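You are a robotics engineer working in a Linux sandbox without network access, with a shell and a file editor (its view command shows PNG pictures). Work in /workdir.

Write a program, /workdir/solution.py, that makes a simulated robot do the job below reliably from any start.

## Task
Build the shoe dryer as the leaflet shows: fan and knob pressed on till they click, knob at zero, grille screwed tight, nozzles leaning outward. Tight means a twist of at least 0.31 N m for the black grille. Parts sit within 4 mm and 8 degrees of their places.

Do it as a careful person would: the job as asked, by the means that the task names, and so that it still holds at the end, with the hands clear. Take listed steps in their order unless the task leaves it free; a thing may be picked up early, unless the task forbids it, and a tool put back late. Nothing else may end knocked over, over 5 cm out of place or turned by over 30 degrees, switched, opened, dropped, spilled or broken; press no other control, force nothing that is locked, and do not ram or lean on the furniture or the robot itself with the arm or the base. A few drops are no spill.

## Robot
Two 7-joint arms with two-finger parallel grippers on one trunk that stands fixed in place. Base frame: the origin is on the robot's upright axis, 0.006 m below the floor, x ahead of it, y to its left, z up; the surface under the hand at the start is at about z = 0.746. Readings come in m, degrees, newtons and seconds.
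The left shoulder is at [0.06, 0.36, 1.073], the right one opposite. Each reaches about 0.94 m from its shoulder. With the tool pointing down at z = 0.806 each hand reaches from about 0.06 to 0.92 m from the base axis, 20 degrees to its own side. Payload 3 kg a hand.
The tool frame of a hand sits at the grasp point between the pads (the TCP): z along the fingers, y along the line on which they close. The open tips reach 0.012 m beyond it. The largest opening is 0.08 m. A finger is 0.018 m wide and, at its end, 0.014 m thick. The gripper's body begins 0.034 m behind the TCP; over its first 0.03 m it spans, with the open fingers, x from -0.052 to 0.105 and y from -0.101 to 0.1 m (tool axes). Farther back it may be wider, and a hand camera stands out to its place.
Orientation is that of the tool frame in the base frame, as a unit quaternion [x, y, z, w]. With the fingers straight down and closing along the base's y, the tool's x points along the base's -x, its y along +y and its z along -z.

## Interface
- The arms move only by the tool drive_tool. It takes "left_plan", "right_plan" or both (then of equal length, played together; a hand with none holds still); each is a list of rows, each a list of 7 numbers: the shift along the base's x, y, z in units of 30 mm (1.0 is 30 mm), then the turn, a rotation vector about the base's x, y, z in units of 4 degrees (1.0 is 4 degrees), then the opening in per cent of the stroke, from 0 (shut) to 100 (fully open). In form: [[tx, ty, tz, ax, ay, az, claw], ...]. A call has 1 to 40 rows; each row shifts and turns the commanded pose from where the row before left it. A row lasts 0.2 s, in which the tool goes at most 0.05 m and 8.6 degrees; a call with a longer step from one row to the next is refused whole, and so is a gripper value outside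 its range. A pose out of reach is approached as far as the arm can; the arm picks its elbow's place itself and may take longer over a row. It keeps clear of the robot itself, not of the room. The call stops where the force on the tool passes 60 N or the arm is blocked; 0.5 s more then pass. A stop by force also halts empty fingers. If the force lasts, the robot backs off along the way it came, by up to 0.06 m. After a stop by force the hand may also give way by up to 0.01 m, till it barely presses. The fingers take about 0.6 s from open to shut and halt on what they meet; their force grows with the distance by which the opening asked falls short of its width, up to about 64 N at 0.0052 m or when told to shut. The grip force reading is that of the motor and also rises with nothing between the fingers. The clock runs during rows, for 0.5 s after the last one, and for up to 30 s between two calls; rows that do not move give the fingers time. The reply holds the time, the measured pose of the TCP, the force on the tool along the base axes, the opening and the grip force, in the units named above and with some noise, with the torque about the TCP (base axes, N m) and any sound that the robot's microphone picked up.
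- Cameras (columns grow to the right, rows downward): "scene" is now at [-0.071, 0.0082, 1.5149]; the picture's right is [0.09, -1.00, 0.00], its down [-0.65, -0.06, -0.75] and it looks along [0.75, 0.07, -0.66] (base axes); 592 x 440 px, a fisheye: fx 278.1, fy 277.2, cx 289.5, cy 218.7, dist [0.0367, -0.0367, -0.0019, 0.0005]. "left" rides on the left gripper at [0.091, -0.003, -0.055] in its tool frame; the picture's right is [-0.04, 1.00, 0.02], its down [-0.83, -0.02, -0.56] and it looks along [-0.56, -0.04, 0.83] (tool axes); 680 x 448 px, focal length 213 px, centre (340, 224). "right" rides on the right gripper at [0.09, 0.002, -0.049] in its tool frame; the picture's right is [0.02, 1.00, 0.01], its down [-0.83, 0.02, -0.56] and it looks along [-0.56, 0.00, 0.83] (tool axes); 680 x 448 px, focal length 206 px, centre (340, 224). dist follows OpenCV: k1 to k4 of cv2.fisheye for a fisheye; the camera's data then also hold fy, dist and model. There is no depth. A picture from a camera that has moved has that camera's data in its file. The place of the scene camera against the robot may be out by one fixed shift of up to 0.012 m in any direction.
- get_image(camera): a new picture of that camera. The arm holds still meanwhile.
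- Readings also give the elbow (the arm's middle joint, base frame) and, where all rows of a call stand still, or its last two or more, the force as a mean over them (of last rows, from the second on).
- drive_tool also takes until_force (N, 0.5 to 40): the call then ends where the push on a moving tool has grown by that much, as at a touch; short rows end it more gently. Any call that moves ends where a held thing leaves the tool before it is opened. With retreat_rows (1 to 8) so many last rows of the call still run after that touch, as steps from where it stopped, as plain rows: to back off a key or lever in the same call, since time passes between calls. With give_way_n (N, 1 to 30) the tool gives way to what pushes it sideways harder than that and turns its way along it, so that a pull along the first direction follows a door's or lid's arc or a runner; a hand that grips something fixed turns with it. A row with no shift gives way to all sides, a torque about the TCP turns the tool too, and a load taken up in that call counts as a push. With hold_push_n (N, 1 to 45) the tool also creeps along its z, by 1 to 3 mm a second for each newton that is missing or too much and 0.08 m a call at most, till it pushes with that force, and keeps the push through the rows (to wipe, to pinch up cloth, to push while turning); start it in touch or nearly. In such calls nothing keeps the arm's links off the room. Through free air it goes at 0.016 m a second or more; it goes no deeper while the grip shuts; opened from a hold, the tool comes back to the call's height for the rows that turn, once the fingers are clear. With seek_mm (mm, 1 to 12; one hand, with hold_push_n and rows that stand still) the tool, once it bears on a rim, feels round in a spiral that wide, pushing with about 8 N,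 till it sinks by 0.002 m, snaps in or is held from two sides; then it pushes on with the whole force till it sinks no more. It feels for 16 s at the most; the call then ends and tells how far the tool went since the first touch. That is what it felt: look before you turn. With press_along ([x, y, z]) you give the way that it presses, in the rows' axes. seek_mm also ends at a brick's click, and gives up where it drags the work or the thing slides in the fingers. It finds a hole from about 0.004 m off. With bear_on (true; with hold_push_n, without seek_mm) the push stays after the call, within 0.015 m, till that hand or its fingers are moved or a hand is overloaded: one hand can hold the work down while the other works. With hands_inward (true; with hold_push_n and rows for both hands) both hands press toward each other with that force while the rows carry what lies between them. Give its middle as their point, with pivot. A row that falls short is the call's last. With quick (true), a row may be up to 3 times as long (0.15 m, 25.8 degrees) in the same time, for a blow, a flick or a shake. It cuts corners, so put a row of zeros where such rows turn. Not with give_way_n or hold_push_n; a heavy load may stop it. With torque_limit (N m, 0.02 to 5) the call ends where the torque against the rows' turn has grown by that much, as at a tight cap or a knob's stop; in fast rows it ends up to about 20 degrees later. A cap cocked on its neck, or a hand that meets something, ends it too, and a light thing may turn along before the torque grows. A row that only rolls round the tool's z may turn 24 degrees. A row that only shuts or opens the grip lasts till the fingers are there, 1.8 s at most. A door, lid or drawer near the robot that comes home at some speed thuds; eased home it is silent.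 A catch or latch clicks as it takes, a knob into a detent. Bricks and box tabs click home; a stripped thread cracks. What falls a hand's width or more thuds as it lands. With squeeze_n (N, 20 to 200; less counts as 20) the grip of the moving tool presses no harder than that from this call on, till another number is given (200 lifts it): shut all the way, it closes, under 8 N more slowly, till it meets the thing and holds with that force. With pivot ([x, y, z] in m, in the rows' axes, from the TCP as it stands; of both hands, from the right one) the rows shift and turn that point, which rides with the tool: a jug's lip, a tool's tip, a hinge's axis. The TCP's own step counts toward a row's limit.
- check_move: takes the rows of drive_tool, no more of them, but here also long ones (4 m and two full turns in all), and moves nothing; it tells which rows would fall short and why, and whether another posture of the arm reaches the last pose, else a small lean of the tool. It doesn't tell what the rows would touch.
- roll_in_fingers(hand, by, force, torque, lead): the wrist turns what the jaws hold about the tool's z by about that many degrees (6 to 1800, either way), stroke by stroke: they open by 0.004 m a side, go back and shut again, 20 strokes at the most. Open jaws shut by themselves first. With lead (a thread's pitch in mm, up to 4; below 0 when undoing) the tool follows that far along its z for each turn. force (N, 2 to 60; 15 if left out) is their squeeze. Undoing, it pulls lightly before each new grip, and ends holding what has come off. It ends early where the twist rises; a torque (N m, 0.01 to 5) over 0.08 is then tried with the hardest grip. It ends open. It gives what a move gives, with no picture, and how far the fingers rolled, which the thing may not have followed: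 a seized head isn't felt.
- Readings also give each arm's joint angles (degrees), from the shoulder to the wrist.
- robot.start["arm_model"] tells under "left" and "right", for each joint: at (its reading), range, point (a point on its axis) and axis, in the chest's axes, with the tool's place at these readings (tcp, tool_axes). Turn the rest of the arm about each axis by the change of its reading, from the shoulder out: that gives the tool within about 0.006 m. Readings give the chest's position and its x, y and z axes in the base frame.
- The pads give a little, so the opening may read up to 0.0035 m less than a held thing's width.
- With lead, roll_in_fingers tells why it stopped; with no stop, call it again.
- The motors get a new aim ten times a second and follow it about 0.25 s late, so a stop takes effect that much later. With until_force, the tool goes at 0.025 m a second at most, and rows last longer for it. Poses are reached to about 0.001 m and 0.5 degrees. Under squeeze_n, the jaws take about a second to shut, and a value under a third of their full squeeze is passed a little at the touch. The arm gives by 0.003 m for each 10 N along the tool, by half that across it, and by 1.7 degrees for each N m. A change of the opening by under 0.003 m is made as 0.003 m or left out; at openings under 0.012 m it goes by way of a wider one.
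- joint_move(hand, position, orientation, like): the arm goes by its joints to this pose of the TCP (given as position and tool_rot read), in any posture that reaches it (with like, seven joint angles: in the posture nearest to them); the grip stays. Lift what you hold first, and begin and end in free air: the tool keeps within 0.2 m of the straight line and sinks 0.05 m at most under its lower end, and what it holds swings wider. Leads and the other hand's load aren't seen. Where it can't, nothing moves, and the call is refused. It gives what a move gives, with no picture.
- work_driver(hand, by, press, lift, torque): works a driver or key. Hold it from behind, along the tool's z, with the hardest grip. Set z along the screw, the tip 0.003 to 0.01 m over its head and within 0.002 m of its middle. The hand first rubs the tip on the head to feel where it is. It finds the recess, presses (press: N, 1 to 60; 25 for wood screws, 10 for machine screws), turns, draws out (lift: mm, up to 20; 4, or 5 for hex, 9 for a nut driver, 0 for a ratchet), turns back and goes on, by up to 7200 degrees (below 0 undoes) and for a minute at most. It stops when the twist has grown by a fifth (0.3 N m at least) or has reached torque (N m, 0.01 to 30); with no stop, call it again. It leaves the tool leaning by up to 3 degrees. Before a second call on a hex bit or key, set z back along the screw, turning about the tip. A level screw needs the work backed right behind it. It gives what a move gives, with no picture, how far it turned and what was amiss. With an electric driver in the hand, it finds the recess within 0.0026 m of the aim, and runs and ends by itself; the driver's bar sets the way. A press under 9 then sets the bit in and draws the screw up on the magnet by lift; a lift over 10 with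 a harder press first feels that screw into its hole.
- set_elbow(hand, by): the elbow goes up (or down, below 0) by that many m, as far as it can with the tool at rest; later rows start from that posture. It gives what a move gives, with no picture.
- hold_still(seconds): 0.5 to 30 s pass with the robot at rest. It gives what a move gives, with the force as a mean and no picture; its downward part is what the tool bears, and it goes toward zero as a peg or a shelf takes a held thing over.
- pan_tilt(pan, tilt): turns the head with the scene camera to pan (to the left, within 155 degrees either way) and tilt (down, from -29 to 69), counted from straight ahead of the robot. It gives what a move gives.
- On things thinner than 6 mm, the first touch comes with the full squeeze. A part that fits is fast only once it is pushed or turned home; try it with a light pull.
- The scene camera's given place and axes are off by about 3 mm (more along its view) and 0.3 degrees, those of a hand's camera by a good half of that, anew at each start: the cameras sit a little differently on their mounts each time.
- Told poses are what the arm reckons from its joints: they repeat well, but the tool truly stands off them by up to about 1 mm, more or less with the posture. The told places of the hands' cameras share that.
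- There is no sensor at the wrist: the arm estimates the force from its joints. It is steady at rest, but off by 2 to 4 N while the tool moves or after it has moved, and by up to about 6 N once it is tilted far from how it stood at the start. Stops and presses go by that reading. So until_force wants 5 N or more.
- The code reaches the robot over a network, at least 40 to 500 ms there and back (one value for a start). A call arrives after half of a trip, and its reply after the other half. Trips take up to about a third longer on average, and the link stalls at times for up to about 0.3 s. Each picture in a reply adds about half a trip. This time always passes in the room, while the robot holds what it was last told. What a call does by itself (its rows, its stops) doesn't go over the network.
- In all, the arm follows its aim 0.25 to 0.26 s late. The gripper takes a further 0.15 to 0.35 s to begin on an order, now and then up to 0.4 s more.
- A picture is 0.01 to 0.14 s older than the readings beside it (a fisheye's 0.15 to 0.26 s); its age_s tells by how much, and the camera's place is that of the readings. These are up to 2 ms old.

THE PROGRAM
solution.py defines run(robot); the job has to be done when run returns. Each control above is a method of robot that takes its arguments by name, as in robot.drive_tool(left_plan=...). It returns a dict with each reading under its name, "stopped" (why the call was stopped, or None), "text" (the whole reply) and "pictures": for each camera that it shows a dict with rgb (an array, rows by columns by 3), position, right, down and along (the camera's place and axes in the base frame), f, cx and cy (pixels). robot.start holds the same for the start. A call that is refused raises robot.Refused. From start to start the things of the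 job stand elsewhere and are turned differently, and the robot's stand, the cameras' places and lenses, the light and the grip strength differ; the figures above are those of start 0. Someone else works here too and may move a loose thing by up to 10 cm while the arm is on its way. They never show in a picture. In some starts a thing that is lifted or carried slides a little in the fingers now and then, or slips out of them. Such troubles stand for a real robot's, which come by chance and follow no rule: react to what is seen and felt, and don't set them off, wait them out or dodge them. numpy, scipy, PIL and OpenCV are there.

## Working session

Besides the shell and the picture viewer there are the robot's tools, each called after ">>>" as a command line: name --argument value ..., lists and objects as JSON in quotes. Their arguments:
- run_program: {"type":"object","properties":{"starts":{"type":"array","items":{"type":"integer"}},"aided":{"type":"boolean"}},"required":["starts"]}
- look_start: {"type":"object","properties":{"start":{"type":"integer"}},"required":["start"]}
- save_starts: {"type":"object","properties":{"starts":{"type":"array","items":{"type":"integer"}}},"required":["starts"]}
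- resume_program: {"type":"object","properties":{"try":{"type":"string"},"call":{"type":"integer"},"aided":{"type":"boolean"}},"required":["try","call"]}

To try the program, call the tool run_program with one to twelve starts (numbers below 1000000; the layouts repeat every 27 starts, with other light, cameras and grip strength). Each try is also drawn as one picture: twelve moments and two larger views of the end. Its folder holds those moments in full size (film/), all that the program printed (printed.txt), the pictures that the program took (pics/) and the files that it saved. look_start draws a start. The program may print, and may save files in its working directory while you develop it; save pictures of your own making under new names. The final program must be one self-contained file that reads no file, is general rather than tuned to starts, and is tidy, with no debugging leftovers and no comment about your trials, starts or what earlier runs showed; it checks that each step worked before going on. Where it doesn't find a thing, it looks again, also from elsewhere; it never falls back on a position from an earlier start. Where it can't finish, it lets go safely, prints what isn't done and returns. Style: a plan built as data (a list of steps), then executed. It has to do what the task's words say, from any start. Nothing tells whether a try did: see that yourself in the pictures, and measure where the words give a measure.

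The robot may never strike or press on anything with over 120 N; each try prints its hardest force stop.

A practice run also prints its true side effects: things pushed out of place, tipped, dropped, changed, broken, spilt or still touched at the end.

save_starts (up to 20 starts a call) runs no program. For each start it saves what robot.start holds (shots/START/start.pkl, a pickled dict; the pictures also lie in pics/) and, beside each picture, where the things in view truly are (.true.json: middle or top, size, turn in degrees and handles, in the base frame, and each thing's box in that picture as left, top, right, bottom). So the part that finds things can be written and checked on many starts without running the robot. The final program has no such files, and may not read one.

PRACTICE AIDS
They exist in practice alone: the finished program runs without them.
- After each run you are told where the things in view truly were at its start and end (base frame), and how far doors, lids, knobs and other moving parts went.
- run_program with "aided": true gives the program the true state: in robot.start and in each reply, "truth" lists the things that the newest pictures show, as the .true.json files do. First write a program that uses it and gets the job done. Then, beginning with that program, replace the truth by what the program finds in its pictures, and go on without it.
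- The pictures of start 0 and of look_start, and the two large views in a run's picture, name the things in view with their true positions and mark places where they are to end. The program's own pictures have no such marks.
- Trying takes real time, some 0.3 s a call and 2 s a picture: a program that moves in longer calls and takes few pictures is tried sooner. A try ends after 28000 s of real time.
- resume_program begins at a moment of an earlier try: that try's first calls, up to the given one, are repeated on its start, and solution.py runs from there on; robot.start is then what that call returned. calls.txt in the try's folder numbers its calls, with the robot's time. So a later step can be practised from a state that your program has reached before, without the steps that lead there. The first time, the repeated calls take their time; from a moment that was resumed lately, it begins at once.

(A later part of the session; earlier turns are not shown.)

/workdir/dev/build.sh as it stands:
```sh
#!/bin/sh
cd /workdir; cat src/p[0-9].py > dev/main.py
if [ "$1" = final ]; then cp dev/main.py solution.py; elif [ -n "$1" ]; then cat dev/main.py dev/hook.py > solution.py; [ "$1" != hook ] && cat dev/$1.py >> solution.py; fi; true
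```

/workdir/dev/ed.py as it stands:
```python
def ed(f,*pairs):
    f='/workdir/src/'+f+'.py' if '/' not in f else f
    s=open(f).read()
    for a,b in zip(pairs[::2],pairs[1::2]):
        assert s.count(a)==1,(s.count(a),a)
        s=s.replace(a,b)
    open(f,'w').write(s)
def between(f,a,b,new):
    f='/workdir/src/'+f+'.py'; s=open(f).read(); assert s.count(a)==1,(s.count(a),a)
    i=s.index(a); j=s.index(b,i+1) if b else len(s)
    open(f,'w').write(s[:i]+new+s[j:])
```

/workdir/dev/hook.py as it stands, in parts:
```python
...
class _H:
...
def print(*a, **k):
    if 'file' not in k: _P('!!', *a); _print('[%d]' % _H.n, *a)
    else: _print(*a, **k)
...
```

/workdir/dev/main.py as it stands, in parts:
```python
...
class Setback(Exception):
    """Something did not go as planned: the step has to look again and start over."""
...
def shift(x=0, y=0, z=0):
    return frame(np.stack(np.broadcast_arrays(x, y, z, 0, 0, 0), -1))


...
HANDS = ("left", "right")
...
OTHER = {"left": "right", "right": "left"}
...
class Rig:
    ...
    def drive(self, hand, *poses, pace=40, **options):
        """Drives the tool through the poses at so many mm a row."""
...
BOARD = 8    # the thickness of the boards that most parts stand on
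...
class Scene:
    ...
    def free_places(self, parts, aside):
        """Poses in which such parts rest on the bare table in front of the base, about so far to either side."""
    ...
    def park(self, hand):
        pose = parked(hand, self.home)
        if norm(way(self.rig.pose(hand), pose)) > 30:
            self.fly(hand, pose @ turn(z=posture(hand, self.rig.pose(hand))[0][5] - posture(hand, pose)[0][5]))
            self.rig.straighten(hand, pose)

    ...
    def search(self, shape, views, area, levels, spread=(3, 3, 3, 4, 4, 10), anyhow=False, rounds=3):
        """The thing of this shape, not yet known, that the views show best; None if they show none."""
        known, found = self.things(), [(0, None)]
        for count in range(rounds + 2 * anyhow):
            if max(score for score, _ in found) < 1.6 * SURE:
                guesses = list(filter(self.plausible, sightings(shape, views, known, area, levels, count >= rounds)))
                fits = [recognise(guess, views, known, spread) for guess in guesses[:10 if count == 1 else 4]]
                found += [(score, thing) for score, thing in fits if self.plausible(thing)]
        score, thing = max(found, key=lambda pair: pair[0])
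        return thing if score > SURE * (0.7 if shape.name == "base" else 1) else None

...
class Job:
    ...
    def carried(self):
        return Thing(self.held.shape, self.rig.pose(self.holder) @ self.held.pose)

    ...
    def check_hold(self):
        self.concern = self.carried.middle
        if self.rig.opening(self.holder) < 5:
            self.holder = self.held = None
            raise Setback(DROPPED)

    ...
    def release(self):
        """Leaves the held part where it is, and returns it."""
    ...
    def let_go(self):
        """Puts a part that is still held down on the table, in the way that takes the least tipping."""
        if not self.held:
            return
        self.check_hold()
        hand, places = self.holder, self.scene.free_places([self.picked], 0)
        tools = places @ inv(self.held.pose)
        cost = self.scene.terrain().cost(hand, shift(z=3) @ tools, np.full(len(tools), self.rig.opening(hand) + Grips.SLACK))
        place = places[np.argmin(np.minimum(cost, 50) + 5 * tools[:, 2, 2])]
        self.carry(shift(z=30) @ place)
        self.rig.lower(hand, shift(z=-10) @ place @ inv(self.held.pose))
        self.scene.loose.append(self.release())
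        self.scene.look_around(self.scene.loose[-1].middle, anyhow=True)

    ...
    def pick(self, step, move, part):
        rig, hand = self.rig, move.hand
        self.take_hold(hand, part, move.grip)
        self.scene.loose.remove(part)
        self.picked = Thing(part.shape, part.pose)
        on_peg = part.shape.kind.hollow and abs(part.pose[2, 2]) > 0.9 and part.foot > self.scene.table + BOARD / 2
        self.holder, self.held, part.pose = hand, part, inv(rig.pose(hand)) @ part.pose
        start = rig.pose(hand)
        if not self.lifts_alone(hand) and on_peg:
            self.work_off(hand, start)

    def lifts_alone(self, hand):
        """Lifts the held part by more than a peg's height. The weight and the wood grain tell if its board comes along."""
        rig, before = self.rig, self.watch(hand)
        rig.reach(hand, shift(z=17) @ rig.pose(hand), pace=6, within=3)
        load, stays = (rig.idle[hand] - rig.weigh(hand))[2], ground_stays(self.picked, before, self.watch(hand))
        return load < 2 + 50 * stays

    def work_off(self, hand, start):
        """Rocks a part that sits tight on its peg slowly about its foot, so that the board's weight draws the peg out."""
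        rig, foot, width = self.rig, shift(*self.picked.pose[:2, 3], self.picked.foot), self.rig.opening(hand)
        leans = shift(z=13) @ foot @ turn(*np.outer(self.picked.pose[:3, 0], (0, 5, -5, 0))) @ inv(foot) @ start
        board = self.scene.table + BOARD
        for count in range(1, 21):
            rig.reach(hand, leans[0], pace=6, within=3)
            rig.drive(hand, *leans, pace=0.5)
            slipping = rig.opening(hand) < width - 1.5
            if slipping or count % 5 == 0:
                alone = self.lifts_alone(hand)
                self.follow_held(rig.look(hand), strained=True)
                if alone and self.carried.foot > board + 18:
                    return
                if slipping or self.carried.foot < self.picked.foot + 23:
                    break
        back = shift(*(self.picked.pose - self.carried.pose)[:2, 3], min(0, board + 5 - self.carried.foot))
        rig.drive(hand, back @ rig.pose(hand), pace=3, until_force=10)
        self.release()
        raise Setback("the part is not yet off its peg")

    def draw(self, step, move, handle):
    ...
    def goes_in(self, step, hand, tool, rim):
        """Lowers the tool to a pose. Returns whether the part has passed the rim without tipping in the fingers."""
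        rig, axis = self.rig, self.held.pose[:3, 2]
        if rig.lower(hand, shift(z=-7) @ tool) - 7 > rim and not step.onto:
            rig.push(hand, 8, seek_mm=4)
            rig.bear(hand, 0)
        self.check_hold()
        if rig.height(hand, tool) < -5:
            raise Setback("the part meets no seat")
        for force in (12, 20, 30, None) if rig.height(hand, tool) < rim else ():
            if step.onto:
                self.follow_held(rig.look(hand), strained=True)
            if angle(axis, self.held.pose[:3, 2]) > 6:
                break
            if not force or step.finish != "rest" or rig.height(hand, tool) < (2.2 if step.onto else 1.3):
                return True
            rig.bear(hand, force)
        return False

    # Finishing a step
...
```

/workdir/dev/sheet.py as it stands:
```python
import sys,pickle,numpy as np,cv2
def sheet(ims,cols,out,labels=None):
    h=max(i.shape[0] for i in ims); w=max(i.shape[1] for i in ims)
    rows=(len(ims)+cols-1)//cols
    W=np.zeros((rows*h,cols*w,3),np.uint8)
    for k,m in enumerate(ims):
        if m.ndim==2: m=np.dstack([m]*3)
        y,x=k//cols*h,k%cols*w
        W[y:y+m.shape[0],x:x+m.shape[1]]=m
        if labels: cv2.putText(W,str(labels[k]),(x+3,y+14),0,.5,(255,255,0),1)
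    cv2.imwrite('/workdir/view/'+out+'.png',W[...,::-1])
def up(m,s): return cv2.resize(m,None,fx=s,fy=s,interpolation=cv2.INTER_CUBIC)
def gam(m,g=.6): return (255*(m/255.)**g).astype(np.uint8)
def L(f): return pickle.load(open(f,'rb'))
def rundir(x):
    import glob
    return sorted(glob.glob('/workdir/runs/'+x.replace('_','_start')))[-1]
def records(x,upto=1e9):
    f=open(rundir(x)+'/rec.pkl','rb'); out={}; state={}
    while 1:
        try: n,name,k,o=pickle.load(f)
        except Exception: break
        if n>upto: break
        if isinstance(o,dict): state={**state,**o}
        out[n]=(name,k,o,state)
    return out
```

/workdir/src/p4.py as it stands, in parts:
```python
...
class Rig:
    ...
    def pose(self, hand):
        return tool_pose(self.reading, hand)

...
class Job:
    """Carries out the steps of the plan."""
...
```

```bash
cd /workdir/dev; cat > r.py <<'E'
_H.resume='/workdir/runs/085_start268/snap470.pkl'
_pr = Job.prepare; _cnt = [0]
def _prep(self, step, setbacks):
    if not _cnt[0]:
        _H.n = 596
        rig = self.rig; rig.reading = dict(rig.robot.start); rig.aim = {h: rig.pose(h) for h in HANDS}; rig.asked = {h: 80 for h in HANDS}
        print(rig.reading['text'][:900])
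        for c in ('left', 'scene'):
            r = rig.robot.get_image(camera=c)
            print(c, [(t['name'], t['centre'], t.get('tilt'), t.get('yaw')) for t in r.get('truth') or [] if 'nozzle' in t['name'] or 'base' in t['name']])
        first = min(self.scene.loose, key=lambda t: norm(t.middle - (643, 650, 788)))
        self.scene.loose.remove(first); self.concern = rig.pose('left')[:3, 3]; setbacks = self.setbacks[step] = 1
    _cnt[0] += 1
    if _cnt[0] > 2 or step.name != 'first high nozzle': raise SystemExit
    _pr(self, step, setbacks)
Job.prepare = _prep
E
./build.sh r
```

```text
(no output)
```

>>> resume_program --try "083_start268" --call 596 --aided true

```text
start 268: the program ran to its end; ended at 1041 s after 69 calls; force stops 0; side effects: dryer board b was pushed out of place; picture: runs/091_start268/film.png
truly, at the start (base frame, m): shoe dryer base middle [0.646, 0.284, 0.77], turned -81.0 degrees; short black duct middle [0.779, 0.012, 0.777], turned -50.0 degrees; teal nozzle middle [0.711, 0.676, 0.789], turned 111.0 degrees; short black duct middle [0.794, 0.106, 0.777], turned 137.0 degrees; teal nozzle middle [0.644, 0.651, 0.789], turned 111.0 degrees; long white duct middle [0.851, -0.05, 0.805], turned -173.0 degrees; teal nozzle middle [0.752, 0.568, 0.789], turned -69.0 degrees; long white duct middle [0.828, -0.186, 0.744], turned 179.0 degrees; teal nozzle middle [0.684, 0.542, 0.789], turned -69.0 degrees; yellow charcoal cartridge middle [0.856, 0.06, 0.755], turned 69.0 degrees; yellow charcoal cartridge middle [0.612, -0.091, 0.762], turned -80.0 degrees; blue filter middle [0.473, 0.607, 0.747], turned -110.0 degrees; white fan wheel middle [0.622, 0.017, 0.752], turned -80.0 degrees; black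 grille middle [0.42, 0.489, 0.747], turned -80.0 degrees; orange timer knob middle [0.579, 0.622, 0.748], turned 63.0 degrees; duct board middle [0.704, -0.008, 0.741], turned -80.0 degrees
truly, at the end (base frame, m): shoe dryer base middle [0.656, 0.162, 0.77], turned -90.0 degrees; short black duct middle [0.768, -0.046, 0.777], turned -54.0 degrees; teal nozzle middle [0.785, 0.632, 0.748], turned -87.0 degrees; short black duct middle [0.397, 0.091, 0.769], turned -29.0 degrees; teal nozzle middle [0.545, 0.367, 0.748], turned 57.0 degrees; long white duct middle [0.729, 0.243, 0.855], turned 90.0 degrees; teal nozzle middle [0.317, 0.467, 0.789], turned 162.0 degrees; long white duct middle [0.727, 0.079, 0.855], turned 90.0 degrees; teal nozzle middle [0.34, 0.536, 0.788], turned 162.0 degrees; yellow charcoal cartridge middle [0.655, 0.08, 0.78], turned -113.0 degrees; yellow charcoal cartridge middle [0.657, 0.244, 0.78], turned -105.0 degrees; blue filter middle [0.657, 0.161, 0.795], turned -147.0 degrees; black grille middle [0.656, 0.162, 0.804], turned 86.0 degrees; orange timer knob middle [0.577, 0.162, 0.796], turned -91.0 degrees; nozzle board middle [0.408, 0.559, 0.742], turned 162.0 degrees
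[596] time_s: 920.2
left_position: [0.7359, 0.6186, 0.9509]
left_tool_rot: [-0.653, 0.758, 0.007, 0.001]
left_contact_force: [-0.2, -1.7, -0.4]
left_mean force: [-0.27, -1.6, -0.35]
left_torque: [0.19, -0.02, 0.2]
left_gripper_width: 0.0
left_gripper_force: 27.8
left_joint angles: [-12.2, 38.7, -11.4, 80.5, 7.2, 61.7, 57.0]
left_elbow: [0.3112, 0.431, 1.2688]
right_position: [0.3399, -0.3103, 1.0904]
right_tool_rot: [0.0, 1.0, 0.0, 0.0]
right_contact_force: [0.0, -0.5, 0.3]
right_mean force: [0.16, -0.44, 0.34]
right_torque: [0.1, 0.03, 0.03]
right_gripper_width: 0.0516
right_gripper_force: 0.1
right_joint angles: [9.7, -51.2, 0.3, 158.9, 0.3, 72.3, 9.8]
right_elbow: [-0.1321, -0.3921, 1.335]
chest position: [-0.0001, 0.0, 1.073]
chest axes: [[1.0, 0.0, 0.0], [0.0, 1.0, 0.0], [0.0, 0.0, 1.0]]
head pan, tilt: [8.1, 50.1]
[597] left [('shoe dryer base', [0.644, 0.284, 0.77], 0, -81.0), ('teal nozzle', [0.789, 0.629, 0.749], 128, -73.0), ('teal nozzle', [0.641, 0.657, 0.788], 0, 111.0), ('teal nozzle', [0.75, 0.576, 0.788], 0, -69.0), ('teal nozzle', [0.682, 0.55, 0.788], 0, -69.0), ('nozzle board', [0.621, 0.588, 0.742], 0, -69.0)]
[598] scene [('shoe dryer base', [0.644, 0.284, 0.77], 0, -81.0), ('teal nozzle', [0.789, 0.629, 0.749], 128, -73.0), ('teal nozzle', [0.641, 0.657, 0.788], 0, 111.0), ('teal nozzle', [0.75, 0.576, 0.788], 0, -69.0), ('teal nozzle', [0.682, 0.55, 0.788], 0, -69.0), ('nozzle board', [0.621, 0.588, 0.742], 0, -69.0)]
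[632] first high nozzle: the base is not where it was
[649] withdrawing: the left arm stopped: out of reach
[665] first high nozzle: the part has left the fingers
```

```bash
cd /workdir; sed -n '/STEP/,$p' runs/091_start268/log.txt | cut -c1-230 | head -75
```

```text
== STEP first high nozzle 1 call 598 t 0 cpu 1
  599 t922 L fly/travel/drive  5 [-121.3   27.6  103.8] -> [ 614.1  646.1 1054.8] F [-0.8 -2.5  1.2] Tz 0.11 w79.9 E17
  600 t924 L fly/travel/drive  4 [-140.6  -10.7   44.1] -> [ 474.1  635.  1099.3] F [-0.7 -1.5  0.7] Tz 0.05 w79.9 E18
  601 t925 L fly/travel/drive  4 [-133.9  -40.8   -6.2] -> [ 339.5  593.9 1092.6] F [ 0.4 -1.7  1. ] Tz 0.07 w79.9 E62
  602 t928 L withdraw/park/straighten joint 1 [0 0 0] hand=left position=[0.34, 0.594491241917386, 1.09] orientation=[0.0, 1.0, 0.0, 6.123233995736766e-17] like=[39.94512060090125, -33.62197303457083, 0.0, 148.2185870056513, 0.0, 
  603 t930 L fly/travel/drive  4 [123.9  46.9  18.2] -> [ 464.4  641.1 1108. ] F [-1.5 -1.6 -0.5] Tz 0.35 w79.9 E173
  604 t931 L fly/travel/raise_elbow set_e 1 [0 0 0] hand=left by=0.04761779227289548 -> [ 464.1  641.  1108.5] F [-1.3 -2.6 -0.3] Tz 0.27 w79.9 E63
  605 t933 L fly/travel/drive  4 [138.5  30.2 -34.7] -> [ 602.6  671.1 1073. ] F [ 0.1 -1.1 -0.9] Tz 0.14 w79.9 E63
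  606 t934 L fly/travel/drive  4 [118.4  -2.9 -88.5] -> [720.8 668.6 984.7] F [-1.5 -1.  -2.8] Tz 0.02 w79.9 E60
  607 img left look_around/look_at/look
  608 t936 L fly/travel/drive  5 [-14.8 -21.1  11.4] -> [706.1 647.7 996.3] F [ 0.  -0.5 -1. ] Tz 0.11 w79.9 E85
  609 t937 L fly/travel/raise_elbow set_e 1 [0 0 0] hand=left by=0.019136322728827735 -> [705.7 647.7 996. ] F [ 0.1 -0.7 -0.8] Tz 0.15 w79.9 E43
  610 t939 L fly/travel/drive  5 [-28.3 -30.6   8.3] -> [ 677.5  616.4 1004.7] F [-0.9 -1.   0.4] Tz 0.13 w79.9 E48
  611 img left look_around/look_at/look
  612 t942 L fly/travel/drive  10 [ 44.9 -54.1  -3. ] -> [ 722.4  562.1 1001.8] F [-0.9 -1.2 -0.2] Tz 0.19 w79.9 E96
  613 t943 L fly/travel/raise_elbow set_e 1 [0 0 0] hand=left by=0.0205004394869718 -> [ 722.1  562.8 1001.5] F [-0.8 -0.5  0. ] Tz 0.07 w79.9 E52
  614 img left look_around/look_at/look
      follow nozzle 0.64 [-1.9  6.7  0.   0.2  0.  -0.1] err [-0.2  0.   0.7] yaw -0 tilt 0.2/0 
      follow nozzle 0.66 [-2.   6.9  0.2  0.1 -0.1 -0.1] err [-0.1  0.3  0.4] yaw -0 tilt 0.1/0 
      follow nozzle 0.1 [0. 0. 0. 0. 0. 0.] err [71.  19.6  0.6] yaw 0 tilt 0.0/0 LOST
      search nozzle (array([641.7, 657.3, 788.5]), 'err [0.7 0.3 0.5] yaw -0 tilt 0.0/0')
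      search nozzle (array([789.6, 630.1, 748.3]), 'err [ 0.6  1.1 -0.7] yaw -1 tilt 129.2/128')
  ROUTE nozzle [641.7 657.3 788.5] pick left g16 lean0 insert left g16 lean0
  615 t952 L approach/travel/drive  5 [ -85.   105.6 -111.4] -> [637.3 667.2 890.3] F [-0.4 -1.8  0.8] Tz -0.04 w52.9 E68
  616 t952 L travel/reach/drive  1 [  0.1   0.2 -17.4] -> [637.3 667.6 873.3] F [-0.4 -1.9  0.9] Tz 0.01 w52.9 E70
  617 img left approach/watch/look
      follow nozzle 0.74 [ 0.3 -0.  -0.   0.  -0.   0.2] err [0.8 0.3 0.5] yaw -0 tilt 0.0/0 
  618 t953 L approach/reach/drive  1 [  0.2   0.1 -17.2] -> [637.2 668.1 856.3] F [-1.1 -1.1 -0.6] Tz 0.07 w52.9 E71
  619 t956 L approach/lower/drive  9 [  0.1   0.  -44.6] until_force=6 -> [638.3 668.1 810.4] F [-0.9 -0.2  0.3] Tz 0.2 w52.9 E73
      short -1.0
  620 img left approach/watch/look
      follow nozzle 0.69 [-0.2 -0.8  0.  -0.1 -0.   0.2] err [ 0.6 -0.5  0.5] yaw -0 tilt 0.1/0 
  621 t956 L take_hold/reach/drive  1 [-0.4 -0.7  0.2] -> [637.5 667.6 810.7] F [-1.2 -0.6  0.6] Tz 0.15 w52.9 E73
  623 t960 L take_hold/close_on/grip  1 [0. 0. 0.] -> [637.4 667.8 810.8] F [-1.4 -0.5  1. ] Tz 0.13 w43.7 E73
  624 img left lifts_alone/watch/look
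      held nozzle 0.69 0.67 [-0.1  0.  -0.   0.   0.  -0.2] err [ 0.4 -0.4  0.5] yaw 0 tilt 0.1/0
  625 t962 L lifts_alone/reach/drive  3 [-0.   0.3 16.7] -> [637.9 668.2 830.2] F [1.5 1.  1.8] Tz 0.12 w41.8 E73
  627 img left lifts_alone/watch/look
      held nozzle 0.48 0.67 [-3.8 -0.  19.2  0.1  0.3  0.6] err [ 0.5 -1.2  0.5] yaw -0 tilt 0.4/0
      LOAD -1.0 stays 0.22 nozzle free foot 8.1 [('noz', 21)]
  628 t965 L carry/travel/drive  1 [-0.2  0.  16.7] -> [636.8 667.6 843.6] F [-0.5 -2.3 -5.2] Tz 0.01 w41.8 E72
  629 t968 L carry/travel/drive  12 [  -9.9 -210.9   89.8] -> [626.7 458.  934.3] F [-1.2  2.5 -7.2] Tz -0.3 w41.6 E16
  630 t971 L carry/travel/drive  13 [ 106.3 -262.6  103.5] -> [ 733.1  194.8 1040. ] F [-1.5  0.6 -1.2] Tz 0.16 w41.6 E11
  631 t972 L travel/reach/drive  1 [ 0.  -0.3 -5.9] -> [ 733.   194.3 1034. ] F [-2.2  0.1 -0.2] Tz -0.01 w41.6 E12
  632 img left insert/watch/look
      held nozzle 0.75 0.72 [-8.5  0.4  3.8 -0.1 -5.7  0.1] err [ 0.6  0.5 -0.4] yaw -0 tilt 5.6/7
      follow base 0.1 [0. 0. 0. 0. 0. 0.] err [ -9.3 121.7   1.3] yaw 9 tilt 0.1/0 LOST
!! first high nozzle: the base is not where it was
== STEP first high nozzle 2 call 632 t 972.0 cpu 9
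  633 t974 L carry/travel/drive  5 [ -0.1  -0.1 110.5] -> [ 733.   194.  1141.6] F [-0.9 -1.7 -7.6] Tz 0.03 w41.6 E10
  634 t976 L carry/travel/drive  6 [-72.7 197.1   2.9] -> [ 660.6  391.3 1144.8] F [-1.6 -2.  -7.2] Tz 0.1 w41.6 E1
  635 t978 L carry/travel/drive  6 [-149.9  145.8   -0.1] -> [ 511.7  536.  1145.2] F [-1.3 -1.1 -8.6] Tz 0.11 w41.6 E12
  636 t980 L carry/travel/drive  5 [-170.8   57.7   -0.2] -> [ 341.2  594.4 1144.7] F [-0.7 -1.1 -8.1] Tz 0.08 w41.6 E52
  637 t982 L travel/reach/drive  2 [ -0.3   0.  -54.5] -> [ 340.7  594.7 1090.9] F [-1.1 -0.4 -7.6] Tz 0.09 w41.6 E51
  638 t984 R fly/travel/drive  4 [100.8  78.2  72.9] -> [ 440.  -233.1 1163.6] F [-0.3  0.1 -0.8] Tz -0.03 w79.4 E3
  639 t985 R fly/travel/drive  4 [100.6 120.5  20.4] -> [ 541.  -112.  1184.2] F [-0.3  0.  -0.7] Tz -0.03 w79.4 E1
  640 t987 R fly/travel/drive  5 [ 64.3 144.9 -25.4] -> [ 605.5   32.6 1159.3] F [-0.1  0.6  1.1] Tz -0.06 w79.4 E7
  641 t989 R fly/travel/drive  5 [  8.5 146.6 -72.1] -> [ 613.4  179.5 1086.1] F [ 1.4 -0.3 -0.6] Tz -0.04 w79.4 E15
  642 img right look_around/look_at/look
  643 t993 R fly/travel/drive  10 [-29.7  64.4  -3.8] -> [ 584.   244.9 1082.2] F [ 0.2 -1.7  0. ] Tz -0.07 w79.4 E4
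  644 img right look_around/look_at/look
  645 t995 R fly/travel/drive  7 [-36.8  -2.5 -12.1] -> [ 547.5  241.3 1069.9] F [-0.2  0.6 -0.3] Tz -0.04 w79.4 E14
  646 img right look_around/look_at/look
      follow base 0.11 [0. 0. 0. 0. 0. 0.] err [ -9.3 121.7   1.3] yaw 9 tilt 0.1/0 LOST
      search base (array([656. , 162.9, 773.2]), 'err [0.  0.9 3.2] yaw -0 tilt 0.0/0')
      follow base 0.11 [ 4.6  0.2 -0.  -0.   0.  -1. ] err [ -4.7 122.    1.3] yaw 8 tilt 0.1/0 
      follow base 0.12 [ 1.9 -1.2 -0.  -0.   0.   1. ] err [ -2.8 120.7   1.3] yaw 9 tilt 0.1/0 
      follow base 0.12 [ 0.3 -1.1 -0.  -0.   0.   0.2] err [ -2.6 119.6   1.2] yaw 9 tilt 0.1/0 
      follow base 0.55 [-0.   0.1  0.1 -0.  -0.   0. ] err [-0.   1.   3.3] yaw -0 tilt 0.0/0 
      follow base 0.55 [-0.  0.  0. -0. -0. -0.] err [-0.   1.   3.3] yaw -0 tilt 0.0/0 
      follow base 0.54 [-0. -0.  0. -0. -0.  0.] err [-0.   1.   3.3] yaw -0 tilt 0.0/0 
      follow fan None [0. 0. 0. 0. 0. 0.]  
      follow filter 0.71 [ 0.2 -0.6 -0.5  0.2  0.2  0.2] err [-0.6  1.6  2.4] yaw -0 tilt 0.2/0 
      follow grille 0.54 [-1.1  0.  -1.   0.2  0.2  1. ] err [-0.2  0.6 -0. ] yaw -1 tilt 0.3/0 
      follow knob 0.73 [ 0.2 -0.  -0.1  0.  -0.  -0.3] err [0.2 1.5 1.8] yaw 0 tilt 0.3/0 
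```

```bash
cd /workdir; grep -h -B6 '^!! [a-z ]*:' runs/085_start260/log.txt runs/085_start268/log.txt runs/085_start295/log.txt | cut -c1-250; grep -B4 'withdrawing' runs/091_start268/log.txt | cut -c1-300; sed -n '/withdrawing/,$p' runs/091_start268/log.txt | cut -c1-200
```

```text
  219 t410 R approach/travel/drive  4 [ 58.5 100.5 -56.8] -> [ 470.4 -139.3 1017.1] F [0.3 1.7 0. ] Tz 0.06 w34.7 E17
  220 t411 R approach/travel/drive  4 [ 18.4 110.6 -96.6] -> [488.7 -29.7 920.4] F [-0.5  0.6  0.6] Tz 0.13 w34.7 E24
  221 t413 R approach/travel/drive  4 [ -26.4   89.7 -116.4] -> [463.3  60.4 803.9] F [ 1.2  0.6 -0.2] Tz -0.02 w34.7 E46
  222 t414 R travel/reach/drive  1 [ -0.2  -0.1 -12.8] -> [462.9  60.3 791.3] F [-0.4  1.3  1.1] Tz 0.29 w34.7 E47
  223 img right approach/watch/look
      follow knob 0.02 [0. 0. 0. 0. 0. 0.]  LOST
!! knob: the knob is not where it was
--
      held long duct 0.59 0.43 [-0.   0.1 -0.  -0.1  0.  -0.2] 
  354 t616 R lifts_alone/reach/drive  3 [-0.1  0.3 17. ] -> [ 788.  -267.2  877.6] F [ 0.8  0.8 -1.4] Tz -0.13 w36.3 E51
  356 img right lifts_alone/watch/look
      held long duct 0.59 0.41 [ 0.2  0.5 -0.  -0.1  0.1 -0. ] 
      LOAD 0.2 stays 0.39 long duct free foot 7.4 []
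  357 t620 R carry/travel/drive  7 [ 27.8 170.6  77.6] -> [ 801.8 -218.   961.6] F [ 0.3  1.1 -1. ] Tz 0.09 w0.0 E38 stopped in row 4 (right hand): the held thing left the tool; the commanded pose is now the measured one
!! first long duct: the part has left the fingers
--
  512 t930 L travel/reach/drive  1 [ 0.6 -0.2 -3. ] -> [ 747.3  -81.2 1028.3] F [ 1.5 -0.9  1. ] Tz -0.05 w42.1 E5
  513 img left insert/watch/look
      held nozzle 0.59 0.48 [ 0.1 -0.1  0.1  0.1 -0.  -0.1] 
      follow base 0.73 [ 0.6  0.2 -0.   0.   0.   0.4]  
      follow long duct 0.73 [-0.1 -0.  -0.4  0.2 -0.2 -0.3]  
  514 t932 L insert/reach/drive  2 [  8.8  -4.3 -15.6] -> [ 751.3  -82.7 1018.7] F [-0.2 -0.4  2.1] Tz -0.02 w42.1 E36 left hand out of reach, approached as far as the arm can: row 2 (row 2: the arm is stretched; short by 0.008 m and 0.0 degrees)
!! first high nozzle: the left arm stopped: out of reach
--
  578 t1036 L approach/travel/drive  4 [151.4 -23.1 -22.5] -> [ 620.7  296.9 1111.1] F [ 0.8  0.2 -1.2] Tz -0.07 w51.5 E2
  579 t1038 L approach/travel/drive  4 [121.3 -23.2 -84.3] -> [ 742.5  274.4 1026.2] F [ 1.   1.4 -0.8] Tz -0.05 w51.5 E22
  580 t1040 L approach/travel/drive  4 [  77.1  -21.  -133.5] -> [818.5 253.  892.1] F [-0.1  1.7 -0.7] Tz -0.04 w51.5 E14
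  581 t1041 L travel/reach/drive  1 [  0.2   0.1 -11.6] -> [818.6 253.6 881.8] F [-1.1  0.5 -0.2] Tz 0.0 w51.5 E14
  582 img left approach/watch/look
      follow nozzle 0.18 [0. 0. 0. 0. 0. 0.]  LOST
!! second high nozzle: the nozzle is not where it was
--
  271 t437 L carry/travel/raise_elbow set_e 1 [0 0 0] hand=left by=0.015139684063055029 -> [690.   64.1 816.2] F [-1.7 -1.1 -0.4] Tz 0.0 w26.7 E38
  272 t440 L carry/travel/drive  8 [-141.6   -5.8    0.8] -> [548.9  58.6 816.9] F [-0.6 -2.   0. ] Tz 0.04 w26.7 E74
  273 t442 L carry/travel/drive  7 [-145.    35.3   -2.5] -> [403.7  94.1 816.8] F [-0.1 -2.9  4.7] Tz 0.1 w25.7 E84
  274 t443 L carry/travel/raise_elbow set_e 1 [0 0 0] hand=left by=0.01095505066827991 -> [403.3  93.8 816.8] F [-1.7 -3.5  4.8] Tz 0.2 w25.7 E49
  275 t444 L travel/reach/drive  1 [-0.1 -0.2 -2.6] -> [404.3  93.3 816.5] F [-2.3 -2.8 12.6] Tz 0.16 w25.7 E50
  276 t444 L travel/reach/drive  1 [-0.7  0.6 -2.3] -> [404.2  93.2 816.5] F [-1.8 -4.  17.4] Tz 0.06 w25.7 E49
!! second cartridge: the left hand has met something
--
  640 img left approach/watch/look
      follow nozzle 0.32 [ 1.3 -3.5  0.3 -0.   0.1  5.3]  
  641 t1051 L take_hold/reach/drive  1 [ 4.  -2.7  0.2] -> [695.6 524.8 825.7] F [-1.7 -1.7  0.8] Tz 0.05 w53.2 E60
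  643 t1054 L take_hold/close_on/grip  1 [0. 0. 0.] -> [696.4 525.  825.1] F [-2.4 -1.5  0.5] Tz 0.07 w0.0 E59
  644 t1056 L take_hold/close_on/grip  1 [0. 0. 0.] -> [696.4 525.  825.1] F [-2.4 -1.1  0.2] Tz 0.07 w52.4 E59
  645 t1057 L take_hold/back_out/drive  4 [ 0.2 -0.2 48. ] -> [696.5 525.5 873.7] F [ 0.  -0.9 -0.2] Tz 0.12 w52.4 E55
!! first low nozzle: the fingers did not close on the part
--
  305 t507 L carry/travel/drive  7 [-104.7  -40.8    2.9] -> [689.1  64.4 816.9] F [0.1 0.2 1.3] Tz 0.01 w26.6 E16
  306 t509 L carry/travel/drive  8 [-140.6   -5.4    0.9] -> [548.8  58.8 818. ] F [-0.4  0.1  1. ] Tz -0.06 w26.6 E14
  307 t511 L carry/travel/drive  7 [-143.7   35.2   -2.7] -> [405.6  94.4 815.5] F [-0.1  0.4  1.5] Tz -0.06 w25.5 E30
  308 img left set_down/watch/look
      held short duct 0.3 0.33 [10.2 -0.1 -2.5  0.6  4.2  1. ] 
  309 t512 L set_down/reach/drive  1 [ -5.3   3.2 -12.4] -> [405.1  93.8 815.3] F [ 2.2  0.3 33.5] Tz -0.16 w25.5 E33
!! second cartridge: the left hand has met something
      search nozzle None
  647 t1011 L carry/travel/drive  5 [ 113.2 -123.3  -62.8] -> [ 452.3  472.2 1027.4] F [-1.1 -1.5 -0.1] Tz 0.15 w41.6 E8 heard: thud
  648 t1014 L carry/travel/drive  5 [  38.1 -173.8  -79.3] -> [491.  360.  972.5] F [-2.1 41.9  6.5] Tz -1.17 w41.6 E231 left hand out of reach, approached as far as the arm can: row 4 (row 4: the arm would meet the other arm; short by 0.016 m and 1.0
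  649 t1015 L carry/travel/raise_elbow set_e 1 [0 0 0] hand=left by=0.08238151785482956 -> [491.2 360.2 972.9] F [-3.2 41.9  6.6] Tz -1.32 w41.6 E230 left hand out of reach, approached as far as the arm can: row 1
!! withdrawing: the left arm stopped: out of reach
!! withdrawing: the left arm stopped: out of reach
  650 t1017 L fly/travel/drive  4 [-47.1 127.5  66.2] -> [ 442.4  475.  1037.4] F [-1.2 -0.9 -0.8] Tz 0.07 w41.6 E228
  651 t1019 L fly/travel/raise_elbow set_e 1 [0 0 0] hand=left by=0.07602911008427873 -> [ 442.7  475.1 1037.6] F [-1.  -1.5 -0.3] Tz 0.11 w41.6 E59
  652 t1020 L fly/travel/drive  5 [-102.4  119.5   52.6] -> [ 340.6  594.5 1090.2] F [-1.  -1.2 -1.8] Tz 0.09 w41.6 E121
  653 t1021 L fly/travel/raise_elbow set_e 1 [0 0 0] hand=left by=0.019565693248160185 -> [ 340.5  594.7 1090.3] F [-1.3 -1.3 -0.7] Tz 0.13 w41.6 E64
  654 t1023 L withdraw/park/straighten joint 1 [0 0 0] hand=left position=[0.34, 0.594491241917386, 1.09] orientation=[0.0, 1.0, 0.0, 6.123233995736766e-17] like=[39.94512060090125, -33.62197303457083
  655 t1025 R fly/travel/drive  4 [  32.2 -120.8   74. ] -> [ 579.4  121.2 1144.1] F [-1.1  0.1  0. ] Tz -0.07 w79.4 E24
  656 t1026 R fly/travel/drive  4 [ -16.2 -143.9   41.3] -> [ 562.8  -22.9 1184.9] F [-0.9  0.1  0.7] Tz 0.01 w79.4 E11
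  657 t1027 R fly/travel/drive  4 [ -55.5 -122.2    4.4] -> [ 507.4 -145.5 1189.1] F [ 0.4 -0.1  0.2] Tz 0.0 w79.4 E32
  658 t1029 R fly/travel/drive  4 [-80.5 -97.9 -28.2] -> [ 427.3 -242.3 1161.2] F [0.1 0.7 1. ] Tz -0.02 w79.4 E88
  659 t1030 R fly/travel/raise_elbow set_e 1 [0 0 0] hand=right by=0.010197571009465264 -> [ 427.4 -243.  1161.5] F [-0.7 -0.2  0.3] Tz -0.07 w79.4 E55
  660 t1031 R fly/travel/drive  4 [-87.2 -67.1 -63.9] -> [ 339.7 -310.1 1097.3] F [1.4 0.3 1.5] Tz 0.0 w79.4 E91
  661 t1034 R withdraw/park/straighten joint 1 [0 0 0] hand=right position=[0.34, -0.31, 1.09] orientation=[0.0, 1.0, 0.0, 6.123233995736766e-17] like=[10.124671655397805, -51.17291889290331, 0.0, 158
  662 t1037 L carry/travel/drive  5 [ 110.3 -118.8  -61.4] -> [ 450.2  475.8 1028.9] F [-1.5 -1.1 -1. ] Tz -0.01 w41.6 E142
  663 t1038 L carry/travel/raise_elbow set_e 1 [0 0 0] hand=left by=0.029792874253135097 -> [ 450.1  476.2 1028.9] F [-1.1 -1.8 -0.6] Tz -0.01 w41.6 E63
  664 t1040 L carry/travel/drive  6 [  40.2 -182.6  -83.5] -> [486.9 364.7 977.7] F [-0.9 -0.9  0.2] Tz 0.23 w0.0 E26 heard: thud, thud stopped in row 4 (left hand): the held thing left the tool; the 
!! first high nozzle: the part has left the fingers
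```

```bash
cd /workdir/dev; cat > t1.py <<'E'
from rp import *
R=records('085_295',330)
ns=[n for n in R if R[n][0]=='get_image' and 290<n<330]
print(ns)
ns=[n for n in ns if n>=302][:4]
sheet([gam(R[n][2]['pictures'][R[n][1]['camera']]['rgb']) for n in ns],2,'b',ns)
E
python t1.py; grep -E "^  (29[5-9]|30[0-4]|31[0-9]) " -A1 ../runs/085_start295/log.txt | cut -c1-190 | head -50
```

```text
[294, 297, 301, 304, 308, 320, 325, 327]
  295 t495 L approach/reach/drive  1 [ -0.4   0.2 -17.1] -> [794.2 106.  833.1] F [0.9 1.3 1.7] Tz 0.0 w35.9 E32
  296 t497 L approach/lower/drive  8 [ -0.1   0.  -35.1] until_force=6 -> [793.9 106.8 797.3] F [0.2 0.9 0.7] Tz 0.02 w35.9 E31
      short -0.5
  297 img left approach/watch/look
      follow short duct 0.52 [ 0.1 -0.4 -0.2 -0.1 -0.  -0.3]  
  298 t498 L take_hold/reach/drive  1 [ 0.1 -0.5 -0.1] -> [794.6 105.4 797.5] F [ 0.4 -0.5  2. ] Tz 0.01 w35.9 E30
  300 t501 L take_hold/close_on/grip  1 [0. 0. 0.] -> [794.6 105.4 797.4] F [ 0.5 -0.5  2.1] Tz 0.01 w26.6 E30
  301 img left lifts_alone/watch/look
      held short duct 0.5 0.29 [ 0.1 -0.1  0.1  0.   0.  -0.3] 
  302 t503 L lifts_alone/reach/drive  3 [ 0.4 -0.2 16.9] -> [794.3 105.4 814.2] F [-1.5  1.6  0.3] Tz -0.16 w26.6 E31
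  304 img left lifts_alone/watch/look
      held short duct 0.49 0.27 [ 0.1 -0.   0.1  0.   0.  -0.2] 
--
  310 t513 L carry/travel/drive  2 [-6.  73.6  3. ] -> [398.  168.4 815.6] F [-0.3 -3.6 26.2] Tz 0.01 w25.2 E21
  311 t514 L carry/travel/drive  3 [-22.2  73.7   3.5] -> [374.3 243.5 815.6] F [ 0.3 -1.6 19. ] Tz -0.15 w25.2 E6
  312 t515 L travel/reach/drive  1 [ 1.5 -1.4  3.5] -> [374.5 243.2 815.6] F [-0.9 -2.3  8. ] Tz -0.11 w25.2 E7
  313 t516 L travel/reach/drive  1 [ 1.3 -1.1  3.5] -> [374.2 242.  816. ] F [0.5 0.5 2.8] Tz -0.03 w25.2 E7
  314 t517 L travel/reach/drive  1 [1.6 0.1 3.1] -> [376.2 241.9 819.5] F [-0.7  0.6  0.7] Tz -0.11 w25.2 E6
  315 t518 L let_go/lower/drive  9 [ -0.1   0.1 -40.1] until_force=6 -> [376.8 241.6 815.3] F [0.1 1.  0.9] Tz 0.02 w25.2 E7 stopped in row 3 (left hand): the force on the tool changed by as
      short 36.2
  316 t519 L release/lift_off/grip  1 [0. 0. 0.] -> [376.2 242.3 815.2] F [0.6 0.1 1.2] Tz 0.01 w35.2 E7
  317 t521 L lift_off/back_out/drive  5 [-0.5  1.  53.1] -> [375.4 243.4 868.4] F [-1.5 -0.1  0.9] Tz -0.23 w35.2 E13
  318 t523 L fly/travel/drive  3 [-0.6  0.5 51.6] -> [374.7 243.7 919.7] F [2.2 0.4 0.6] Tz -0.15 w79.9 E26
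  319 t526 L fly/travel/drive  11 [13.3 51.5 62.8] -> [388.8 295.1 982.6] F [-0.7 -1.   0. ] Tz -0.05 w79.9 E49
  320 img left look_around/look_at/look
```

View /workdir/view/b.png

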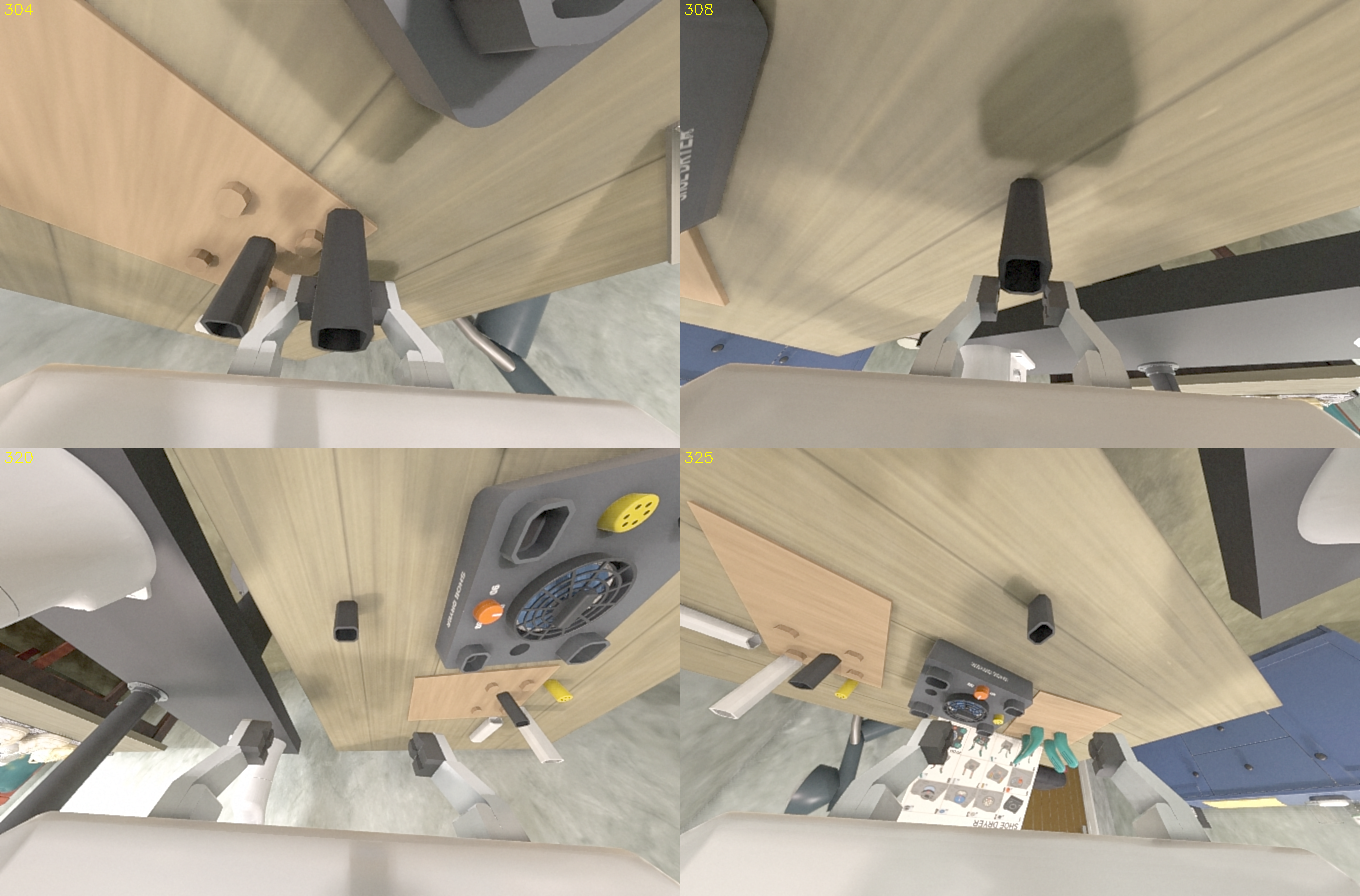

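```bash
cd /workdir/dev; cat > e.py <<'E'
from ed import *
ed('p4','''        start = rig.pose(hand)
        if not self.lifts_alone(hand) and on_peg:
            self.work_off(hand, start)
''','''        if on_peg:
            self.unpeg(hand)
        else:
            self.lifts_alone(hand)

    def unpeg(self, hand):
        """Takes the held part off its peg or else leaves it there, so that its board is not carried along."""
        rig, start = self.rig, self.rig.pose(hand)
        try:
            alone = self.lifts_alone(hand)
            has_risen = self.carried.foot > self.picked.foot + 11
            if not (has_risen and (alone or self.works_off(hand, start))):
                raise Setback("the part is not yet off its peg")
        except Setback:
            if self.held:
                self.check_hold()
                back = shift(*(self.picked.pose - self.carried.pose)[:2, 3], min(0, self.scene.table + BOARD + 5 - self.carried.foot))
                rig.drive(hand, back @ rig.pose(hand), pace=3, until_force=10)
                self.release()
            raise
''',
'''    def work_off(self, hand, start):
''','''    def works_off(self, hand, start):
''',
'''        board = self.scene.table + BOARD
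        for count''','''        for count''',
'''                if alone and self.carried.foot > board + 18:
                    return
''','''                if alone and self.carried.foot > self.scene.table + BOARD + 18:
                    return True
''',
'''        back = shift(*(self.picked.pose - self.carried.pose)[:2, 3], min(0, board + 5 - self.carried.foot))
        rig.drive(hand, back @ rig.pose(hand), pace=3, until_force=10)
        self.release()
        raise Setback("the part is not yet off its peg")
''','''        return False
''',
'''        hand, places = self.holder, self.scene.free_places([self.picked], 0)
''','''        hand, places = self.holder, self.scene.free_places([self.picked], 0)
        self.scene.park(OTHER[hand])
''')
E
python e.py; ./build.sh hook; python -m pyflakes main.py 2>/dev/null; python -c "import ast;ast.parse(open('/workdir/solution.py').read())"; awk 'length>132{print FILENAME": "FNR": "length}' ../src/*.py; grep -n "hollow" ../src/p1.py | cut -c1-160; grep -h -B1 "LOAD" ../runs/085*/log.txt | grep -E "held (nozzle|long|short)" | awk '{print}' | cut -c1-90 | sort | uniq | head -60
```

```text
../src/p4.py: 605: 134
../src/p4.py: 812: 134
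222:    hollow: bool = False         # whether it may stand on a peg
233:                reversible=True, hollow=True,
248:                   hollow=True,
      held long duct 0.46 0.62 [ 7.2  0.9 10.1 -0.9  0.6 -0.9] 
      held long duct 0.51 0.39 [ 0.3 -0.1  0.  -0.   0.   0. ] 
      held long duct 0.59 0.41 [ 0.2  0.5 -0.  -0.1  0.1 -0. ] 
      held long duct 0.68 0.54 [ 0.3  0.3 -0.   0.1  0.   0.1] 
      held long duct 0.68 0.64 [-0.1 -0.2 -0.1  0.3  0.   0.1] 
      held long duct 0.73 0.44 [ 0.1  0.1  0.  -0.   0.   0.1] 
      held long duct 0.73 0.72 [ 0.2 -0.6 -0.   0.4  0.  -0. ] 
      held long duct 0.81 0.77 [ 0.  -0.5 -0.   0.2  0.   0.2] 
      held nozzle 0.2 0.49 [-3.8 -0.4 16.7 -0.  -1.3  0.7] 
      held nozzle 0.52 0.44 [ 0.1 -0.1  0.   0.   0.  -0.1] 
      held nozzle 0.52 0.49 [ 2.3 -0.2  3.1  0.3  3.3 -0.1] 
      held nozzle 0.54 0.25 [0.4 0.5 0.2 0.  0.  0. ] 
      held nozzle 0.55 0.24 [-0.   0.1 -0.  -0.  -0.  -0. ] 
      held nozzle 0.55 0.35 [ 0.   0.1 -0.1  0.2  0.  -0.2] 
      held nozzle 0.56 0.29 [-0.2 -0.  -0.2 -0.1  0.  -0. ] 
      held nozzle 0.56 0.34 [ 0.5  0.2  0.2 -0.   0.   0.1] 
      held nozzle 0.58 0.35 [ 0.1  0.2  0.  -0.1 -0.   0.2] 
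      held nozzle 0.59 0.26 [-0.1  0.2 -0.2 -0.   0.   0. ] 
      held nozzle 0.59 0.39 [ 0.  -0.1 -0.   0.   0.   0. ] 
      held nozzle 0.6 0.43 [ 0.  -0.1 -0.1 -0.   0.   0.1] 
      held nozzle 0.61 0.24 [-0.1 -0.3 -0.1  0.  -0.  -0. ] 
      held nozzle 0.61 0.43 [ 0.   0.3 -0.1  0.   0.  -0.3] 
      held nozzle 0.62 0.45 [ 0.2  0.4  0.1 -0.1  0.   0.1] 
      held nozzle 0.64 0.51 [-0.  -0.2 -0.  -0.  -0.  -0.2] 
      held nozzle 0.7 0.68 [-5.5 -0.4  2.   0.1 -3.7 -0.3] 
      held nozzle 0.72 0.69 [-5.7  0.1  1.6  0.1 -3.9  0. ] 
      held nozzle 0.73 0.69 [-0.2 -0.2  0.   0.  -0.  -0. ] 
      held nozzle 0.73 0.7 [-6.  -0.1  1.9  0.2 -4.4 -0.2] 
      held nozzle 0.74 0.53 [-0.3  0.1 -0.  -0.  -0.   0.1] 
      held nozzle 0.74 0.7 [-0.2 -0.2  0.   0.  -0.  -0. ] 
      held nozzle 0.78 0.58 [-0.1 -0.1  0.   0.  -0.   0.1] 
      held nozzle 0.78 0.74 [-0.1  0.1  0.  -0.  -0.   0.1] 
      held nozzle 0.79 0.74 [-5.8 -0.5  1.4  0.3 -3.5  0.3] 
      held nozzle 0.79 0.75 [-6.1 -0.   1.4  0.3 -3.8  0.2] 
      held short duct 0.46 0.25 [-0.2 -0.  -0.1  0.   0.  -0. ] 
      held short duct 0.48 0.25 [ 0.1 -0.5  0.   0.   0.   0.1] 
      held short duct 0.49 0.27 [ 0.1 -0.   0.1  0.   0.  -0.2] 
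      held short duct 0.62 0.33 [-0.  -0.2 -0.  -0.   0.   0.2] 
      held short duct 0.62 0.37 [ 0.  -0.2 -0.  -0.  -0.   0. ] 
      held short duct 0.63 0.31 [ 0.  -0.1 -0.   0.  -0.   0.2] 
      held short duct 0.64 0.37 [-0.2 -0.  -0.1  0.  -0.   0. ] 
      held short duct 0.67 0.33 [ 0.1  0.   0.1  0.  -0.  -0.2] 
      held short duct 0.67 0.48 [-0.2  0.1 -0.1 -0.  -0.  -0. ] 
      held short duct 0.72 0.64 [-0.2 -0.1 -0.1 -0.2  0.  -0.1] 
```

```bash
cd /workdir; grep -h -B8 -A8 "held nozzle 0.2 0.49" runs/085*/log.txt | cut -c1-170; sed -n '603,607p;810,814p' src/p4.py
```

```text
  686 img left approach/watch/look
      follow nozzle 0.45 [-0.3  0.7  0.3 -0.   0.   0.9]  
  687 t1161 L take_hold/reach/drive  1 [0.  1.1 0.3] -> [756.8 562.4 812.2] F [ 2.1 -1.9 -0.9] Tz -0.06 w52.2 E43
  689 t1164 L take_hold/close_on/grip  1 [0. 0. 0.] -> [756.7 562.2 812.2] F [ 2.  -2.  -0.8] Tz -0.09 w43.3 E43
  690 img left lifts_alone/watch/look
      held nozzle 0.49 0.35 [-0.1 -0.2 -0.1  0.   0.  -0.1] 
  691 t1167 L lifts_alone/reach/drive  3 [-0.1 -0.1 17. ] -> [756.9 562.6 830.6] F [-0.5  0.  -1.4] Tz -0.09 w41.1 E43
  693 img left lifts_alone/watch/look
      held nozzle 0.2 0.49 [-3.8 -0.4 16.7 -0.  -1.3  0.7] 
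      LOAD 0.5 stays 0.30 nozzle free foot 8.9 []
  694 t1170 L carry/travel/drive  1 [ 0.2  0.3 16.3] -> [756.8 561.7 845.2] F [-0.3 -1.  -5.8] Tz -0.04 w41.1 E42
  695 t1173 L carry/travel/drive  14 [-184.8 -110.6  132.9] -> [572.  451.7 979. ] F [-0.8  1.2 -3.4] Tz 0.01 w41.1 E5
  696 t1176 L carry/travel/drive  13 [-14.4 -78.4  -0.1] -> [558.1 373.5 978.3] F [0.8 1.1 1.2] Tz 0.01 w41.1 E0
  697 t1177 L travel/reach/drive  1 [-0.1 -0.1 -2.9] -> [557.6 373.4 975.4] F [1.6 1.6 2.5] Tz 0.09 w41.1 E1
  698 img left insert/watch/look
      held nozzle 0.25 0.25 [ 5.6  0.9 -0.1 -0.2  5.8 -0.8] 
      follow base 0.69 [ 0.4  0.5 -0.   0.  -0.   0. ]  
        costs = np.minimum(picks, 12).sum(0) + norm(offsets, axis=1) / 100
        for offset in offsets[np.argsort(costs)[:(costs < costs[0]).sum()]]:
            total = 5 * tools[:, 2, 2] + [sum(terrains[0].cost(hand, at, np.zeros(len(at))) for at in (tools, shift(*offset) @ tools))
                                          for hand in HANDS]
            if total.min() < np.inf:
            if self.held:
                self.check_hold()
                back = shift(*(self.picked.pose - self.carried.pose)[:2, 3], min(0, self.scene.table + BOARD + 5 - self.carried.foot))
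                rig.drive(hand, back @ rig.pose(hand), pace=3, until_force=10)
                self.release()
```

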